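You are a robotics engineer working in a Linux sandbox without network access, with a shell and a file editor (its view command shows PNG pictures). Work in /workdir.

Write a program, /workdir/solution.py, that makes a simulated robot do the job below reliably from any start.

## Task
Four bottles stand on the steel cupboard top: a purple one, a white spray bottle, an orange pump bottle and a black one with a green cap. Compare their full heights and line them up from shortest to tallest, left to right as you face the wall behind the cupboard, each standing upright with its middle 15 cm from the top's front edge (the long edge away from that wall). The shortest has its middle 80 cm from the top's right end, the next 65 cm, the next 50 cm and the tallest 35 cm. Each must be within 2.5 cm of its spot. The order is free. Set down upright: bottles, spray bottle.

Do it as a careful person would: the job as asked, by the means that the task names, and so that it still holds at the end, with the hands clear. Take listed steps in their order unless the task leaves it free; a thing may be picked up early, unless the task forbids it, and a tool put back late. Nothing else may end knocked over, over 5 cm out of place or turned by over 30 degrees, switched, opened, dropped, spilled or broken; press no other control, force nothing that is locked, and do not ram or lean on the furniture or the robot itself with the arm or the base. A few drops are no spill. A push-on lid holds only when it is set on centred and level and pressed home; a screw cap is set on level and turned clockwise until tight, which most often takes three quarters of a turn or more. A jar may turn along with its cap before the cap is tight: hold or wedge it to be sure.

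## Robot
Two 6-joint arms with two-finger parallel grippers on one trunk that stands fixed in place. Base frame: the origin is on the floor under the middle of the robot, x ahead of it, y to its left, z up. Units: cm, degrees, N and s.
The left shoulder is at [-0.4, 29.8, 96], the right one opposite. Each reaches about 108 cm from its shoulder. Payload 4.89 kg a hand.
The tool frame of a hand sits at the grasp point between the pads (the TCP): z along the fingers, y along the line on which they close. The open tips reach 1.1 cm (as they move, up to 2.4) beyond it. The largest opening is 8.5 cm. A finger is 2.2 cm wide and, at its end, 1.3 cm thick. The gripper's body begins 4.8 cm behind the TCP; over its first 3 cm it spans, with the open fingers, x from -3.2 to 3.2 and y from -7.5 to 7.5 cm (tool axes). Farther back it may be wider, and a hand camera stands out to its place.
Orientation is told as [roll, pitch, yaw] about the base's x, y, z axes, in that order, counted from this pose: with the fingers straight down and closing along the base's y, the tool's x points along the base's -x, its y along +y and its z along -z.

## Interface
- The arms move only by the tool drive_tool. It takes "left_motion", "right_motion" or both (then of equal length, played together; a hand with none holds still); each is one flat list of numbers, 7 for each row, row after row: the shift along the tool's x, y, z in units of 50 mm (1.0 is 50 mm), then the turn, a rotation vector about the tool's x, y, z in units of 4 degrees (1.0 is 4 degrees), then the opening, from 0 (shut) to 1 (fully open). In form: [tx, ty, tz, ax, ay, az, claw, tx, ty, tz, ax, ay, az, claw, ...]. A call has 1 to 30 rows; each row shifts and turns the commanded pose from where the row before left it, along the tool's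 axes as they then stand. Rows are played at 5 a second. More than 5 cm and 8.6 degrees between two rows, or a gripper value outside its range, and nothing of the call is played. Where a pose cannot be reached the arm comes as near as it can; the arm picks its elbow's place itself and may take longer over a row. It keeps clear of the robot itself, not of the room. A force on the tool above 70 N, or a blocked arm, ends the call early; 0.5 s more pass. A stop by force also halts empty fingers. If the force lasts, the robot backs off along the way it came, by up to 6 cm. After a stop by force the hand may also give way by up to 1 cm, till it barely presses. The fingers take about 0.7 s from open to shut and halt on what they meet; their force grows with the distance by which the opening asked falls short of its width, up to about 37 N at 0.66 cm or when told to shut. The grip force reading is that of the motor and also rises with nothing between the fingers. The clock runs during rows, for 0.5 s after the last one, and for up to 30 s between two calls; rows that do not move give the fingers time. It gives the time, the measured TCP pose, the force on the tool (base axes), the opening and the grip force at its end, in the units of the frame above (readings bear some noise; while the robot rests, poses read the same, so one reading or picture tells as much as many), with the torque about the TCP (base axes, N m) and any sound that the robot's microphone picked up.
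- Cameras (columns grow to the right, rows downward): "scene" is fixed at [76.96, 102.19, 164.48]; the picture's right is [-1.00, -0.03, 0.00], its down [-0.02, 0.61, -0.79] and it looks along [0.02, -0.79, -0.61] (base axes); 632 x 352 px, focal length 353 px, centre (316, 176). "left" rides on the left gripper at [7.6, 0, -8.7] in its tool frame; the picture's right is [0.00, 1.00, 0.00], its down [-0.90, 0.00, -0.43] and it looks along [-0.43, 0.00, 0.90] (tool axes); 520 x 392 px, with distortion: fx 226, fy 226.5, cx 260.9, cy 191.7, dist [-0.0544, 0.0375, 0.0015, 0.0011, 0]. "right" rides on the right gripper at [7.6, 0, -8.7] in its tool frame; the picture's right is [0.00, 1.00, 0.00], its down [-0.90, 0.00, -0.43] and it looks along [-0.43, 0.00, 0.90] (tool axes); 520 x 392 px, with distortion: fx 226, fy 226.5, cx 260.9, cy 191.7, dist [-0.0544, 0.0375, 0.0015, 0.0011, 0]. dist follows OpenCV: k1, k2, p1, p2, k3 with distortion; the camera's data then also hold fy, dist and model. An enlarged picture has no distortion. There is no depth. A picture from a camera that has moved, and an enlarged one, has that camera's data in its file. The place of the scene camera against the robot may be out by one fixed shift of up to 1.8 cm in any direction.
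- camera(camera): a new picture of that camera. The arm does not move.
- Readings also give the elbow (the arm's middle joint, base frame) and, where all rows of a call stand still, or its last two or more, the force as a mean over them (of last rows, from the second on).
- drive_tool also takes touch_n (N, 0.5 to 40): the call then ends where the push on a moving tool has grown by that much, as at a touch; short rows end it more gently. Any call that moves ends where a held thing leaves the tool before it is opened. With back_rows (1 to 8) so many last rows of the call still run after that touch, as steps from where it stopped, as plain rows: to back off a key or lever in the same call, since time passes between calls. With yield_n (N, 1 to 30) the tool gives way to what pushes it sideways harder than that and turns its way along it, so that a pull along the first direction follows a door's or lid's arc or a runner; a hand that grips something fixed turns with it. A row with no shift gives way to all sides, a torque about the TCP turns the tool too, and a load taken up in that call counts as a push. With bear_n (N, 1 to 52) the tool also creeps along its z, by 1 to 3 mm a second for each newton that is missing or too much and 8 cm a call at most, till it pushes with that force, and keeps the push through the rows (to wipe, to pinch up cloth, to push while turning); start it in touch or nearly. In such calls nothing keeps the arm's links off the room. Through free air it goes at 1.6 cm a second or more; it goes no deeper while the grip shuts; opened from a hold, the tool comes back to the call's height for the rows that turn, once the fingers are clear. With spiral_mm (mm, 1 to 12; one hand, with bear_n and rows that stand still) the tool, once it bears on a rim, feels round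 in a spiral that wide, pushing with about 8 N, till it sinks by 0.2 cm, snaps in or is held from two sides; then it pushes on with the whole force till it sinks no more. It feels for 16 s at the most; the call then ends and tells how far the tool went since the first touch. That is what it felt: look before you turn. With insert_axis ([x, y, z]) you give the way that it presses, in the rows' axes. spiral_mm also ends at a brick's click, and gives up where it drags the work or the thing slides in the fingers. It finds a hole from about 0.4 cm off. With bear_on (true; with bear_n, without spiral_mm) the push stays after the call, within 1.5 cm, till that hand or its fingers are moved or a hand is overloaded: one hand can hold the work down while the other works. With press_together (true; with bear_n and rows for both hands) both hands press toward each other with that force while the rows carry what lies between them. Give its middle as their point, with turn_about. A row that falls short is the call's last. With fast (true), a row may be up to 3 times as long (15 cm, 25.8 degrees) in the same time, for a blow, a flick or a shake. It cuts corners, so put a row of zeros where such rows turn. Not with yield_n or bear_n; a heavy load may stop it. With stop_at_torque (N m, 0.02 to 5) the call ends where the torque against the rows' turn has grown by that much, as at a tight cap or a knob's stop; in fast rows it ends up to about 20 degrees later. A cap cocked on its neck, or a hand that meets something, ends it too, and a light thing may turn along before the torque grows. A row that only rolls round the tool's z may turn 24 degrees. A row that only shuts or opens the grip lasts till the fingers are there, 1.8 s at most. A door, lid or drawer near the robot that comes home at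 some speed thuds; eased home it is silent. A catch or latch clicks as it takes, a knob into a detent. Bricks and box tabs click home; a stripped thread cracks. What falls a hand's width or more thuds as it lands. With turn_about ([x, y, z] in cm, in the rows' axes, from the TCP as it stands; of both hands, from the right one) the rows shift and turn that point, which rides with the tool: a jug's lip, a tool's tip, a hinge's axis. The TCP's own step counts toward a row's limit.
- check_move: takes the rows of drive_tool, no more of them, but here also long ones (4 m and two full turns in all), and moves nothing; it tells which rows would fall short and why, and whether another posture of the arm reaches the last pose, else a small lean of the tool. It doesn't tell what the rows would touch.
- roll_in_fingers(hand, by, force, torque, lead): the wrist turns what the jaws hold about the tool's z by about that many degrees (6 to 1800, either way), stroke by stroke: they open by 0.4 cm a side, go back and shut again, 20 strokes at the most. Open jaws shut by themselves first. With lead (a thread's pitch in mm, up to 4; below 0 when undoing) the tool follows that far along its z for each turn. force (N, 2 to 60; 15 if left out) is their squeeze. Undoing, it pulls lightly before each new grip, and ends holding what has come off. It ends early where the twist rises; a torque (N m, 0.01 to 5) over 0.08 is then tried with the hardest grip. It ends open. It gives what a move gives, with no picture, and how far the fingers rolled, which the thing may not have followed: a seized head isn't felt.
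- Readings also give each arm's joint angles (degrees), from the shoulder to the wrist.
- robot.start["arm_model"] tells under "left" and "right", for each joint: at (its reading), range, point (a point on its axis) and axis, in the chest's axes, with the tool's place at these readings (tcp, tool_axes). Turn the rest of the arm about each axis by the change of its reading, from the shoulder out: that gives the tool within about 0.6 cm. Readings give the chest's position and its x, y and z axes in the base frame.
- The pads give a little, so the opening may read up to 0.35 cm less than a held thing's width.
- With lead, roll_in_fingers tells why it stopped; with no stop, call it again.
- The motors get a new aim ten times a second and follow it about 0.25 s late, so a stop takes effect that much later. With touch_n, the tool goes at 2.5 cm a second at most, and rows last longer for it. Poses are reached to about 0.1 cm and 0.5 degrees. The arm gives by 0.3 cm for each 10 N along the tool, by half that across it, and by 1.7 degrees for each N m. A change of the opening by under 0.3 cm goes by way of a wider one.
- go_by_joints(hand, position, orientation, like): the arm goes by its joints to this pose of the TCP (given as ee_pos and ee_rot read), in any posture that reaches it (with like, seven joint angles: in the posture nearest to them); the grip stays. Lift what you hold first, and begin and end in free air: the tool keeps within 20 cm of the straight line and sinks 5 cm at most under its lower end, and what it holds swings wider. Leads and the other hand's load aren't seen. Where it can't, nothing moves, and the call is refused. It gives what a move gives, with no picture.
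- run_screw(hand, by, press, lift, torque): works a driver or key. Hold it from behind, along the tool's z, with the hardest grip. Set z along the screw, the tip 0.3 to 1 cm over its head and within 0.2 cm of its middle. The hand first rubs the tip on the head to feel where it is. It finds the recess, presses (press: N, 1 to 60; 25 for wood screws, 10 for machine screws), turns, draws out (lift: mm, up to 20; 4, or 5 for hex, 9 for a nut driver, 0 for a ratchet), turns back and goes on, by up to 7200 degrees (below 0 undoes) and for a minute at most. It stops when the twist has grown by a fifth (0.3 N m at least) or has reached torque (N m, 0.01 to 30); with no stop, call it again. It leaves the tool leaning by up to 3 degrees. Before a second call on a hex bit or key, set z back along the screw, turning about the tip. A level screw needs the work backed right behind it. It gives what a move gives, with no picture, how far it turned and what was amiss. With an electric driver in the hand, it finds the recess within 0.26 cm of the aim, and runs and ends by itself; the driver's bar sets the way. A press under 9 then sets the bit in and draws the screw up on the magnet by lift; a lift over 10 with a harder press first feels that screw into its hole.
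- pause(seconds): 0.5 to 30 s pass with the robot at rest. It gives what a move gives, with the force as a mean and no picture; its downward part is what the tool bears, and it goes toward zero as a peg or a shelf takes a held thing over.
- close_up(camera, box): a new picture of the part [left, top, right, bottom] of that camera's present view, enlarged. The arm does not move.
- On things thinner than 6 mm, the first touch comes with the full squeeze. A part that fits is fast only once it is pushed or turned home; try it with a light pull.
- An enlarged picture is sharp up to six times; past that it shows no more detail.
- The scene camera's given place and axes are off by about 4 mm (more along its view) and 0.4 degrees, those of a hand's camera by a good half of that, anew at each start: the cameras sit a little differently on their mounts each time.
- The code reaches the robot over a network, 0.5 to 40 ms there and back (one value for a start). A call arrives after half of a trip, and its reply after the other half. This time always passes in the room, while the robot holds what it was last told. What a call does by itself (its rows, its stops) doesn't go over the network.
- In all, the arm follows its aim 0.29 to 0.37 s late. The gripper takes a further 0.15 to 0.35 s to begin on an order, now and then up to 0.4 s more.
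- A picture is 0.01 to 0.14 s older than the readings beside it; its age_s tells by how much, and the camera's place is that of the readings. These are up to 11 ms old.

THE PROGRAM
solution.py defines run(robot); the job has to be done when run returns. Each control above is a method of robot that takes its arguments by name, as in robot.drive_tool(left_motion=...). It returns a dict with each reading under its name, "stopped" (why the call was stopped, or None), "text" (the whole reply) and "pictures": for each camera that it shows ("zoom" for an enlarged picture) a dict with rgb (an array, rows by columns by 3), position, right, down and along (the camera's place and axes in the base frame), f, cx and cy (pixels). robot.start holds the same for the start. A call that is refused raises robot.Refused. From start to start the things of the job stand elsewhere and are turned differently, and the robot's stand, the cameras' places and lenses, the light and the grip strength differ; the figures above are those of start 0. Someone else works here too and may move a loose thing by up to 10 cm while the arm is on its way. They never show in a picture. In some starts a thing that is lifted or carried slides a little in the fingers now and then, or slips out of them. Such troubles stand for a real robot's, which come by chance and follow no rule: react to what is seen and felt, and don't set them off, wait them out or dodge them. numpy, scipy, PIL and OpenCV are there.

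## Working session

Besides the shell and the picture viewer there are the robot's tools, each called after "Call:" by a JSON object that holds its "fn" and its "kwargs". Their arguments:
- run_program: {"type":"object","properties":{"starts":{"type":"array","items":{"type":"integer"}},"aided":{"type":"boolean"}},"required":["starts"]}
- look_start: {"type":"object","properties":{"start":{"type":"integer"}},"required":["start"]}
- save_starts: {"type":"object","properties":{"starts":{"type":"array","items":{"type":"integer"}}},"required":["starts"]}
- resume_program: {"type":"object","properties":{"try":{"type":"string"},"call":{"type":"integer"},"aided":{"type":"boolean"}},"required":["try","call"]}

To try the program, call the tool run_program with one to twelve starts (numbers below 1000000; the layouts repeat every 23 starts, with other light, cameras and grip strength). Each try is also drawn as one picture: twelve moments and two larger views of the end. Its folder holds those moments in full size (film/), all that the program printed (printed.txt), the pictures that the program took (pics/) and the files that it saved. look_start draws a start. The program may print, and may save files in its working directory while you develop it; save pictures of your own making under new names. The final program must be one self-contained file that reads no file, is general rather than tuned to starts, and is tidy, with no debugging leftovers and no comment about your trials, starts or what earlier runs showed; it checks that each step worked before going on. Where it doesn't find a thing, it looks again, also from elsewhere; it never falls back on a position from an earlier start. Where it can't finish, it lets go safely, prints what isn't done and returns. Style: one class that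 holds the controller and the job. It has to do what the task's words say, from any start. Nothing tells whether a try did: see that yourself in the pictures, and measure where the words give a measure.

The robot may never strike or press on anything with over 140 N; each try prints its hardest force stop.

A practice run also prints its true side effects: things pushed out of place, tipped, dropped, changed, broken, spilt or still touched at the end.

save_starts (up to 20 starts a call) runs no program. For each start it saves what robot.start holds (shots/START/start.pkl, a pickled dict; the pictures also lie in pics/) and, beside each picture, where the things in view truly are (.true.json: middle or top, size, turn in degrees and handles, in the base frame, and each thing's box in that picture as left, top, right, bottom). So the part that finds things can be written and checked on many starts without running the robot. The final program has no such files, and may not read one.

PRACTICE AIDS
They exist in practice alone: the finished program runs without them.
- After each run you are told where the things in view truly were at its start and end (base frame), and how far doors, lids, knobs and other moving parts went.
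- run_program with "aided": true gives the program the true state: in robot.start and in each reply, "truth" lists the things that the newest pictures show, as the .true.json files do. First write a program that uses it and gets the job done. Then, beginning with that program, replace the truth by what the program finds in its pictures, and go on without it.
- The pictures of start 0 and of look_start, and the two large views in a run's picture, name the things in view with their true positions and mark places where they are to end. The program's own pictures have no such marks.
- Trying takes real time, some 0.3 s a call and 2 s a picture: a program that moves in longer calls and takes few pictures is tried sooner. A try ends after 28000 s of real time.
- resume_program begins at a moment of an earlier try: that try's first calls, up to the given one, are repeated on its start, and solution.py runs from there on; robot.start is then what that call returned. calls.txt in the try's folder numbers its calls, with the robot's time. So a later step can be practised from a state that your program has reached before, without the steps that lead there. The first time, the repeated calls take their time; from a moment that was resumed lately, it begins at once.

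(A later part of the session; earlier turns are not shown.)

View /workdir/runs/026_start3003/film.png

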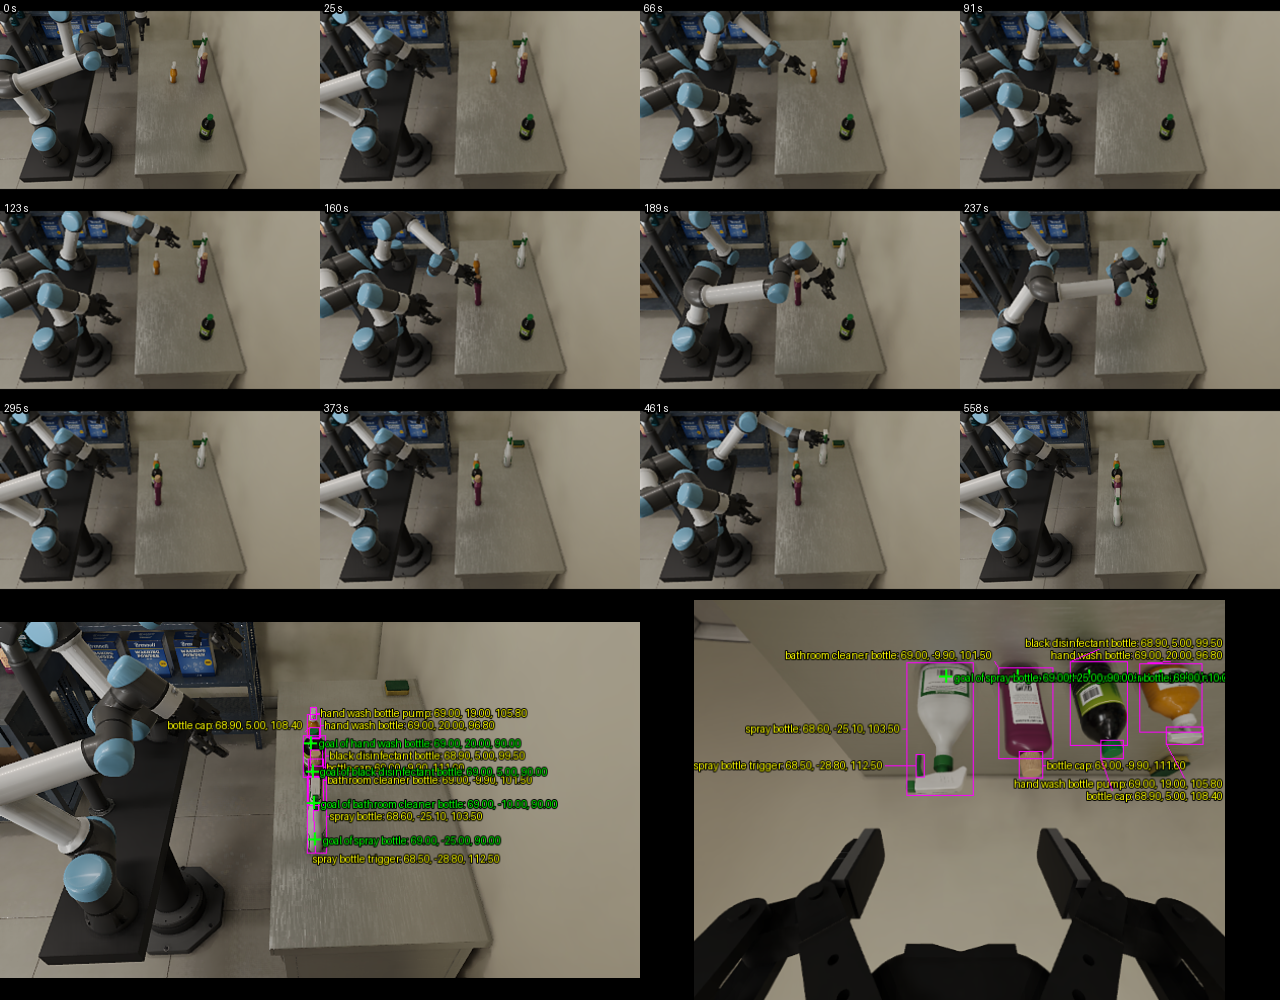

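Call:
{"fn": "run_program", "kwargs": {"starts": [4002,4004,4006,4008,4010,4012,4014,4016,4018,4020,4022], "aided": false}}

```text
start 4002: the program ran to its end; ended at 449 s after 299 calls; force stops 0; side effects: none; picture: runs/027_start4002/film.png
truly, at the start (base frame, cm): hand wash bottle middle [89.9, -10.7, 96.8], turned 90.0 degrees; steel cupboard top top [84.2, 0.0, 90.0], turned -90.0 degrees; black disinfectant bottle middle [86.9, -49.4, 99.5], turned 140.0 degrees; bathroom cleaner bottle middle [97.2, 48.6, 101.5], turned 90.0 degrees; spray bottle middle [105.0, -14.3, 103.5], turned 90.0 degrees
truly, at the end (base frame, cm): hand wash bottle middle [69.0, 19.6, 96.8], turned 91.0 degrees; steel cupboard top top [84.2, 0.0, 90.0], turned -90.0 degrees; black disinfectant bottle middle [69.1, 4.6, 99.5], turned 136.0 degrees; bathroom cleaner bottle middle [69.1, -10.4, 101.5], turned 90.0 degrees; spray bottle middle [69.0, -25.8, 103.5], turned 90.0 degrees; spray bottle trigger middle [69.0, -29.4, 112.5], turned to -0.0 degrees (shut 0.0, open 20.0); bottle cap middle [69.1, -10.4, 111.6], turned 90.0 degrees; hand wash bottle pump middle [69.0, 18.6, 105.8], slid to -0.0 (shut 0.0, open 1.3); bottle cap middle [69.1, 4.6, 108.4], turned 136.0 degrees
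truly, parts that move: hand wash bottle pump slides from 0 (shut) to 13 (open) mm: -0 at the start, -0 to -0 on the way, -0 at the end; spray bottle trigger turns from 0 (shut) to 20 (open) degrees: -0 at the start, -0 to -0 on the way, -0 at the end; left steel cupboard sliding door slides from 0 (shut) to 440 (open) mm: 0 at the start, 0 to 0 on the way, 0 at the end
Heights: pump 16.1 cm, black 19.1 cm, purple 22.7 cm, spray 26.7 cm
The black bottle seems to have been moved.
The spray bottle has slid in the fingers by 1.0 cm; gripping it anew.
The black bottle has slid in the fingers by 0.2 cm; gripping it anew.
The bottles stand in their row.

start 4004: the program ran to its end; ended at 370 s after 251 calls; force stops 0; side effects: none; picture: runs/027_start4004/film.png
truly, at the start (base frame, cm): hand wash bottle middle [101.6, -19.6, 96.8], turned 90.0 degrees; steel cupboard top top [84.2, 5.0, 90.0], turned -90.0 degrees; black disinfectant bottle middle [81.5, -15.6, 99.5], turned 72.0 degrees; bathroom cleaner bottle middle [85.0, 36.8, 101.5], turned 90.0 degrees; spray bottle middle [89.0, 8.4, 103.5], turned 90.0 degrees; bottle cap middle [85.0, 36.8, 111.6], turned 90.0 degrees; bottle cap middle [81.5, -15.6, 108.4], turned 72.0 degrees
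truly, at the end (base frame, cm): hand wash bottle middle [68.8, 25.0, 96.8], turned 89.0 degrees; black disinfectant bottle middle [69.2, 9.9, 99.5], turned 72.0 degrees; bathroom cleaner bottle middle [69.3, -4.9, 101.5], turned 90.0 degrees; spray bottle middle [68.7, -20.2, 103.5], turned 90.0 degrees; spray bottle trigger middle [68.7, -23.9, 112.5], turned to -0.0 degrees (shut 0.0, open 20.0); hand wash bottle pump middle [68.8, 24.0, 105.8], slid to -0.0 (shut 0.0, open 1.3); bottle cap middle [69.2, 9.9, 108.4], turned 72.0 degrees; bottle cap middle [69.3, -4.9, 111.6], turned 90.0 degrees
truly, parts that move: hand wash bottle pump slides from 0 (shut) to 13 (open) mm: -0 at the start, -0 to -0 on the way, -0 at the end; spray bottle trigger turns from 0 (shut) to 20 (open) degrees: -0 at the start, -0 to -0 on the way, -0 at the end; right steel cupboard sliding door slides from 0 (shut) to 440 (open) mm: 0 at the start, 0 to 0 on the way, 0 at the end; left steel cupboard sliding door slides from 0 (shut) to 440 (open) mm: 0 at the start, 0 to 0 on the way, 0 at the end
Heights: pump 16.3 cm, black 19.1 cm, purple 23.2 cm, spray 26.8 cm
The bottles stand in their row.

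start 4006: the program ran to its end; ended at 397 s after 282 calls; force stops 0; side effects: none; picture: runs/027_start4006/film.png
truly, at the start (base frame, cm): hand wash bottle middle [83.9, 0.2, 96.8], turned 90.0 degrees; steel cupboard top top [89.2, 10.0, 90.0], turned -90.0 degrees; black disinfectant bottle middle [105.5, -10.4, 99.5], turned -20.0 degrees; bathroom cleaner bottle middle [96.8, 32.4, 101.5], turned 90.0 degrees; spray bottle middle [104.3, 15.2, 103.5], turned 90.0 degrees
truly, at the end (base frame, cm): hand wash bottle middle [73.9, 30.0, 96.8], turned 89.0 degrees; steel cupboard top top [89.2, 10.0, 90.0], turned -90.0 degrees; black disinfectant bottle middle [73.9, 14.8, 99.5], turned -40.0 degrees; bathroom cleaner bottle middle [74.1, 0.2, 101.5], turned 90.0 degrees; spray bottle middle [73.8, -15.1, 103.5], turned 89.0 degrees; spray bottle trigger middle [73.7, -18.8, 112.5], turned to -0.0 degrees (shut 0.0, open 20.0); bottle cap middle [73.9, 14.8, 108.4], turned -40.0 degrees; hand wash bottle pump middle [73.9, 29.1, 105.8], slid to -0.0 (shut 0.0, open 1.3); bottle cap middle [74.1, 0.2, 111.6], turned 90.0 degrees
truly, parts that move: spray bottle trigger turns from 0 (shut) to 20 (open) degrees: -0 at the start, -0 to -0 on the way, -0 at the end; hand wash bottle pump slides from 0 (shut) to 13 (open) mm: -0 at the start, -0 to -0 on the way, -0 at the end; left steel cupboard sliding door slides from 0 (shut) to 440 (open) mm: 0 at the start, 0 to 0 on the way, 0 at the end
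Heights: pump 16.8 cm, black 19.5 cm, purple 23.3 cm, spray 27.0 cm
The spray bottle has slid in the fingers by 0.6 cm; gripping it anew.
The bottles stand in their row.

start 4008: the program ran to its end; ended at 340 s after 237 calls; force stops 0; side effects: none; picture: runs/027_start4008/film.png
truly, at the start (base frame, cm): hand wash bottle middle [74.9, -3.1, 96.8], turned 90.0 degrees; steel cupboard top top [84.2, 5.0, 90.0], turned -90.0 degrees; black disinfectant bottle middle [76.0, -45.3, 99.5], turned 150.0 degrees; bathroom cleaner bottle middle [77.9, 25.4, 101.5], turned 90.0 degrees; spray bottle middle [78.0, -16.4, 103.5], turned 90.0 degrees; spray bottle trigger middle [78.0, -20.0, 112.5], turned to -0.0 degrees (shut 0.0, open 20.0); bottle cap middle [76.0, -45.3, 108.4], turned 150.0 degrees; bottle cap middle [77.9, 25.4, 111.6], turned 90.0 degrees; hand wash bottle pump middle [74.9, -4.1, 105.8], slid to -0.0 (shut 0.0, open 1.3)
truly, at the end (base frame, cm): hand wash bottle middle [69.2, 24.5, 96.8], turned 89.0 degrees; steel cupboard top top [84.2, 5.0, 90.0], turned -90.0 degrees; black disinfectant bottle middle [69.0, 9.6, 99.5], turned 152.0 degrees; bathroom cleaner bottle middle [69.3, -5.3, 101.5], turned 90.0 degrees; spray bottle middle [68.8, -20.5, 103.5], turned 90.0 degrees; spray bottle trigger middle [68.8, -24.2, 112.5], turned to -0.0 degrees (shut 0.0, open 20.0); hand wash bottle pump middle [69.2, 23.5, 105.8], slid to -0.0 (shut 0.0, open 1.3); bottle cap middle [69.0, 9.6, 108.4], turned 152.0 degrees; bottle cap middle [69.3, -5.3, 111.6], turned 90.0 degrees
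truly, parts that move: spray bottle trigger turns from 0 (shut) to 20 (open) degrees: -0 at the start, -0 to -0 on the way, -0 at the end; hand wash bottle pump slides from 0 (shut) to 13 (open) mm: -0 at the start, -0 to -0 on the way, -0 at the end; left steel cupboard sliding door slides from 0 (shut) to 440 (open) mm: 0 at the start, 0 to 0 on the way, 0 at the end
Heights: pump 16.6 cm, black 18.8 cm, purple 23.0 cm, spray 26.8 cm
The bottles stand in their row.

start 4010: the program ran to its end; ended at 403 s after 268 calls; force stops 0; side effects: none; picture: runs/027_start4010/film.png
truly, at the start (base frame, cm): hand wash bottle middle [74.8, 0.2, 96.8], turned 90.0 degrees; black disinfectant bottle middle [81.0, -23.6, 99.5], turned 60.0 degrees; bathroom cleaner bottle middle [85.2, 55.8, 101.5], turned 90.0 degrees; spray bottle middle [99.3, 33.8, 103.5], turned 90.0 degrees; hand wash bottle pump middle [74.8, -0.8, 105.8], slid to -0.0 (shut 0.0, open 1.3); bottle cap middle [81.0, -23.6, 108.4], turned 60.0 degrees
truly, at the end (base frame, cm): hand wash bottle middle [69.0, 20.2, 96.8], turned 90.0 degrees; steel cupboard top top [84.2, 0.0, 90.0], turned -90.0 degrees; black disinfectant bottle middle [68.8, 5.2, 99.5], turned 59.0 degrees; bathroom cleaner bottle middle [69.1, -9.7, 101.5], turned 90.0 degrees; spray bottle middle [68.8, -24.8, 103.5], turned 91.0 degrees; spray bottle trigger middle [68.9, -28.5, 112.5], turned to -0.0 degrees (shut 0.0, open 20.0); bottle cap middle [69.1, -9.7, 111.6], turned 90.0 degrees; hand wash bottle pump middle [69.1, 19.2, 105.8], slid to -0.0 (shut 0.0, open 1.3); bottle cap middle [68.8, 5.2, 108.4], turned 59.0 degrees
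truly, parts that move: hand wash bottle pump slides from 0 (shut) to 13 (open) mm: -0 at the start, -0 to -0 on the way, -0 at the end; spray bottle trigger turns from 0 (shut) to 20 (open) degrees: -0 at the start, -0 to -0 on the way, -0 at the end; left steel cupboard sliding door slides from 0 (shut) to 440 (open) mm: 0 at the start, 0 to 0 on the way, 0 at the end
Heights: pump 16.6 cm, black 19.1 cm, purple 23.0 cm, spray 26.9 cm
The spray bottle has slid in the fingers by 0.4 cm; gripping it anew.
The bottles stand in their row.

start 4012: the program ran to its end; ended at 382 s after 261 calls; force stops 0; side effects: none; picture: runs/027_start4012/film.png
truly, at the start (base frame, cm): hand wash bottle middle [99.8, -25.2, 96.8], turned 90.0 degrees; steel cupboard top top [84.2, 10.0, 90.0], turned -90.0 degrees; black disinfectant bottle middle [96.3, -42.3, 99.5], turned -124.0 degrees; bathroom cleaner bottle middle [78.4, 49.1, 101.5], turned 90.0 degrees; spray bottle middle [86.2, -5.2, 103.5], turned 90.0 degrees; bottle cap middle [78.4, 49.1, 111.6], turned 90.0 degrees
truly, at the end (base frame, cm): hand wash bottle middle [69.0, 29.9, 96.8], turned 90.0 degrees; steel cupboard top top [84.2, 10.0, 90.0], turned -90.0 degrees; black disinfectant bottle middle [69.1, 15.1, 99.5], turned -124.0 degrees; bathroom cleaner bottle middle [69.2, -0.1, 101.5], turned 90.0 degrees; spray bottle middle [68.8, -15.1, 103.5], turned 90.0 degrees; spray bottle trigger middle [68.8, -18.8, 112.5], turned to -0.0 degrees (shut 0.0, open 20.0); bottle cap middle [69.1, 15.1, 108.4], turned -124.0 degrees; hand wash bottle pump middle [69.0, 28.9, 105.8], slid to -0.0 (shut 0.0, open 1.3); bottle cap middle [69.2, -0.1, 111.6], turned 90.0 degrees
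truly, parts that move: spray bottle trigger turns from 0 (shut) to 20 (open) degrees: -0 at the start, -0 to -0 on the way, -0 at the end; hand wash bottle pump slides from 0 (shut) to 13 (open) mm: -0 at the start, -0 to -0 on the way, -0 at the end; right steel cupboard sliding door slides from 0 (shut) to 440 (open) mm: 0 at the start, 0 to 0 on the way, 0 at the end; left steel cupboard sliding door slides from 0 (shut) to 440 (open) mm: 0 at the start, 0 to 0 on the way, 0 at the end
Heights: pump 16.3 cm, black 19.0 cm, purple 23.1 cm, spray 26.8 cm
The bottles stand in their row.

start 4014: the program ran to its end; ended at 532 s after 368 calls; force stops 0; side effects: none; picture: runs/027_start4014/film.png
truly, at the start (base frame, cm): hand wash bottle middle [90.8, -1.6, 96.8], turned 90.0 degrees; steel cupboard top top [84.2, 0.0, 90.0], turned -90.0 degrees; black disinfectant bottle middle [73.5, -37.3, 99.5], turned -114.0 degrees; bathroom cleaner bottle middle [76.6, 32.0, 101.5], turned 90.0 degrees; spray bottle middle [103.1, 16.7, 103.5], turned 90.0 degrees; bottle cap middle [76.6, 32.0, 111.6], turned 90.0 degrees; bottle cap middle [73.5, -37.3, 108.4], turned -114.0 degrees
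truly, at the end (base frame, cm): hand wash bottle middle [69.2, 20.2, 96.8], turned 90.0 degrees; steel cupboard top top [84.2, 0.0, 90.0], turned -90.0 degrees; black disinfectant bottle middle [69.0, 5.4, 99.5], turned -113.0 degrees; bathroom cleaner bottle middle [69.2, -9.7, 101.5], turned 98.0 degrees; spray bottle middle [68.7, -24.2, 103.5], turned 96.0 degrees; spray bottle trigger middle [69.1, -27.9, 112.5], turned to -0.0 degrees (shut 0.0, open 20.0); bottle cap middle [69.2, -9.7, 111.6], turned 98.0 degrees; hand wash bottle pump middle [69.2, 19.3, 105.8], slid to -0.0 (shut 0.0, open 1.3); bottle cap middle [69.0, 5.4, 108.4], turned -113.0 degrees
truly, parts that move: hand wash bottle pump slides from 0 (shut) to 13 (open) mm: -0 at the start, -0 to -0 on the way, -0 at the end; spray bottle trigger turns from 0 (shut) to 20 (open) degrees: -0 at the start, -0 to -0 on the way, -0 at the end; left steel cupboard sliding door slides from 0 (shut) to 440 (open) mm: 0 at the start, 0 to 0 on the way, 0 at the end
Heights: pump 16.6 cm, black 19.2 cm, purple 23.5 cm, spray 27.1 cm
The black bottle has slid in the fingers by 1.5 cm; gripping it anew.
The purple bottle has slid in the fingers by 0.4 cm; gripping it anew.
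The spray bottle has slid in the fingers by 0.7 cm; gripping it anew.
The bottles stand in their row.

start 4016: the program ran to its end; ended at 400 s after 277 calls; force stops 0; side effects: none; picture: runs/027_start4016/film.png
truly, at the start (base frame, cm): hand wash bottle middle [90.3, -38.5, 96.8], turned 90.0 degrees; steel cupboard top top [84.2, 10.0, 90.0], turned -90.0 degrees; black disinfectant bottle middle [71.8, -44.0, 99.5], turned -91.0 degrees; bathroom cleaner bottle middle [99.1, 14.5, 101.5], turned 90.0 degrees; spray bottle middle [99.2, -8.0, 103.5], turned 90.0 degrees; bottle cap middle [71.8, -44.0, 108.4], turned -91.0 degrees
truly, at the end (base frame, cm): hand wash bottle middle [68.5, 29.9, 96.8], turned 100.0 degrees; steel cupboard top top [84.2, 10.0, 90.0], turned -90.0 degrees; black disinfectant bottle middle [68.8, 15.0, 99.5], turned -91.0 degrees; bathroom cleaner bottle middle [69.4, 0.1, 101.5], turned 89.0 degrees; spray bottle middle [68.8, -15.3, 103.5], turned 90.0 degrees; spray bottle trigger middle [68.8, -19.0, 112.5], turned to -0.0 degrees (shut 0.0, open 20.0); bottle cap middle [68.8, 15.0, 108.4], turned -91.0 degrees; hand wash bottle pump middle [68.7, 28.9, 105.8], slid to -0.0 (shut 0.0, open 1.3); bottle cap middle [69.4, 0.1, 111.6], turned 89.0 degrees
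truly, parts that move: hand wash bottle pump slides from 0 (shut) to 13 (open) mm: -0 at the start, -0 to -0 on the way, -0 at the end; spray bottle trigger turns from 0 (shut) to 20 (open) degrees: -0 at the start, -0 to -0 on the way, -0 at the end; right steel cupboard sliding door slides from 0 (shut) to 440 (open) mm: 0 at the start, 0 to 0 on the way, 0 at the end; left steel cupboard sliding door slides from 0 (shut) to 440 (open) mm: 0 at the start, 0 to 0 on the way, 0 at the end
Heights: pump 16.4 cm, black 18.9 cm, purple 23.0 cm, spray 26.7 cm
The pump bottle has slid in the fingers by 1.1 cm; gripping it anew.
The bottles stand in their row.

start 4018: the program ran to its end; ended at 400 s after 258 calls; force stops 0; side effects: none; picture: runs/027_start4018/film.png
truly, at the start (base frame, cm): hand wash bottle middle [81.8, -22.0, 96.8], turned 90.0 degrees; steel cupboard top top [89.2, 0.0, 90.0], turned -90.0 degrees; black disinfectant bottle middle [98.8, -8.2, 99.5], turned -66.0 degrees; bathroom cleaner bottle middle [103.0, 36.2, 101.5], turned 90.0 degrees; spray bottle middle [96.1, 30.0, 103.5], turned 90.0 degrees; hand wash bottle pump middle [81.8, -23.0, 105.8], slid to -0.0 (shut 0.0, open 1.3)
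truly, at the end (base frame, cm): hand wash bottle middle [74.1, 20.1, 96.8], turned 90.0 degrees; steel cupboard top top [89.2, 0.0, 90.0], turned -90.0 degrees; black disinfectant bottle middle [74.0, 5.1, 99.5], turned -66.0 degrees; bathroom cleaner bottle middle [73.8, -10.1, 101.5], turned 90.0 degrees; spray bottle middle [73.7, -25.1, 103.5], turned 90.0 degrees; spray bottle trigger middle [73.6, -28.7, 112.5], turned to -0.0 degrees (shut 0.0, open 20.0); bottle cap middle [73.8, -10.1, 111.6], turned 90.0 degrees; hand wash bottle pump middle [74.1, 19.1, 105.8], slid to -0.0 (shut 0.0, open 1.3); bottle cap middle [74.0, 5.1, 108.4], turned -66.0 degrees
truly, parts that move: hand wash bottle pump slides from 0 (shut) to 13 (open) mm: -0 at the start, -0 to -0 on the way, -0 at the end; spray bottle trigger turns from 0 (shut) to 20 (open) degrees: -0 at the start, -0 to -0 on the way, -0 at the end; left steel cupboard sliding door slides from 0 (shut) to 440 (open) mm: 0 at the start, 0 to 0 on the way, 0 at the end
Heights: pump 16.3 cm, black 19.0 cm, purple 23.0 cm, spray 26.8 cm
The bottles stand in their row.

start 4020: the program ran to its end; ended at 543 s after 388 calls; force stops 0; side effects: none; picture: runs/027_start4020/film.png
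truly, at the start (base frame, cm): hand wash bottle middle [99.0, 4.1, 96.8], turned 90.0 degrees; steel cupboard top top [84.2, 10.0, 90.0], turned -90.0 degrees; black disinfectant bottle middle [69.5, -28.4, 99.5], turned -86.0 degrees; bathroom cleaner bottle middle [100.0, 25.2, 101.5], turned 90.0 degrees; spray bottle middle [78.9, 27.2, 103.5], turned 90.0 degrees; spray bottle trigger middle [78.9, 23.6, 112.5], turned to -0.0 degrees (shut 0.0, open 20.0); bottle cap middle [69.5, -28.4, 108.4], turned -86.0 degrees; bottle cap middle [100.0, 25.2, 111.6], turned 90.0 degrees
truly, at the end (base frame, cm): hand wash bottle middle [69.1, 30.2, 96.8], turned 92.0 degrees; steel cupboard top top [84.2, 10.0, 90.0], turned -90.0 degrees; black disinfectant bottle middle [68.9, 15.1, 99.5], turned -86.0 degrees; bathroom cleaner bottle middle [69.3, -0.1, 101.5], turned 89.0 degrees; spray bottle middle [69.0, -14.9, 103.5], turned 91.0 degrees; spray bottle trigger middle [69.0, -18.6, 112.5], turned to -0.0 degrees (shut 0.0, open 20.0); bottle cap middle [68.9, 15.1, 108.4], turned -86.0 degrees; hand wash bottle pump middle [69.2, 29.2, 105.8], slid to -0.0 (shut 0.0, open 1.3); bottle cap middle [69.3, -0.1, 111.6], turned 89.0 degrees
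truly, parts that move: spray bottle trigger turns from 0 (shut) to 20 (open) degrees: -0 at the start, -0 to -0 on the way, -0 at the end; hand wash bottle pump slides from 0 (shut) to 13 (open) mm: -0 at the start, -0 to -0 on the way, -0 at the end; left steel cupboard sliding door slides from 0 (shut) to 440 (open) mm: 0 at the start, 0 to 0 on the way, 0 at the end
Heights: pump 16.7 cm, black 19.6 cm, purple 23.2 cm, spray 27.0 cm
The spray bottle has slid in the fingers by 1.0 cm; gripping it anew.
The spray bottle has slid in the fingers by 0.9 cm; gripping it anew.
The spray bottle has slid in the fingers by 1.0 cm; gripping it anew.
The spray bottle has slid in the fingers by 1.0 cm; gripping it anew.
The spray bottle has slipped out of the fingers.
The purple bottle has slid in the fingers by 1.6 cm; gripping it anew.
The pump bottle has slid in the fingers by 1.5 cm; gripping it anew.
The bottles stand in their row.

start 4022: the program ran to its end; ended at 450 s after 312 calls; force stops 0; side effects: none; picture: runs/027_start4022/film.png
truly, at the start (base frame, cm): hand wash bottle middle [75.7, -8.0, 96.8], turned 90.0 degrees; steel cupboard top top [84.2, 0.0, 90.0], turned -90.0 degrees; black disinfectant bottle middle [92.0, -14.9, 99.5], turned -15.0 degrees; bathroom cleaner bottle middle [95.3, 31.3, 101.5], turned 90.0 degrees; spray bottle middle [85.1, 18.0, 103.5], turned 90.0 degrees; hand wash bottle pump middle [75.7, -9.0, 105.8], slid to -0.0 (shut 0.0, open 1.3); spray bottle trigger middle [85.1, 14.4, 112.5], turned to -0.0 degrees (shut 0.0, open 20.0); bottle cap middle [92.0, -14.9, 108.4], turned -15.0 degrees
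truly, at the end (base frame, cm): hand wash bottle middle [68.5, 20.0, 96.8], turned 89.0 degrees; steel cupboard top top [84.2, 0.0, 90.0], turned -90.0 degrees; black disinfectant bottle middle [68.9, 5.0, 99.5], turned -15.0 degrees; bathroom cleaner bottle middle [68.9, -10.1, 101.5], turned 89.0 degrees; spray bottle middle [68.4, -24.7, 103.5], turned 89.0 degrees; spray bottle trigger middle [68.4, -28.4, 112.5], turned to -0.0 degrees (shut 0.0, open 20.0); bottle cap middle [68.9, -10.1, 111.6], turned 89.0 degrees; hand wash bottle pump middle [68.4, 19.0, 105.8], slid to -0.0 (shut 0.0, open 1.3); bottle cap middle [68.9, 5.0, 108.4], turned -15.0 degrees
truly, parts that move: hand wash bottle pump slides from 0 (shut) to 13 (open) mm: -0 at the start, -0 to -0 on the way, -0 at the end; spray bottle trigger turns from 0 (shut) to 20 (open) degrees: -0 at the start, -0 to -0 on the way, -0 at the end; left steel cupboard sliding door slides from 0 (shut) to 440 (open) mm: 0 at the start, 0 to 0 on the way, 0 at the end
Heights: pump 16.5 cm, black 18.9 cm, purple 22.9 cm, spray 26.8 cm
The spray bottle has slid in the fingers by 1.0 cm; gripping it anew.
The pump bottle has slid in the fingers by 1.6 cm; gripping it anew.
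The purple bottle has slid in the fingers by 1.5 cm; gripping it anew.
The bottles stand in their row.
```

```bash
cd /workdir && cat src_v026/[a-f]_*.py | cmp - solution.py && echo same; P="runs/026*/printed.txt runs/027*/printed.txt"; echo tries $(ls $P | wc -l) slides $(cat $P | grep -c "has slid") in $(grep -l "has slid" $P | wc -l) slipouts $(cat $P | grep -c "slipped out") alarms $(cat $P | grep -c "seems to"); grep -n "^class\|^def \|^import\|^from" solution.py; grep -niE "trial|\bstart [0-9]|debug|truth|practice|open\(" solution.py
```

```text
same
tries 23 slides 35 in 11 slipouts 2 alarms 1
8:import heapq
9:import itertools
10:from types import SimpleNamespace
12:import cv2
13:import numpy as np
14:from scipy import ndimage, sparse
15:from scipy.sparse.csgraph import dijkstra
16:from scipy.spatial.transform import Rotation
97:class BottleRow:
986:def run(robot):
```

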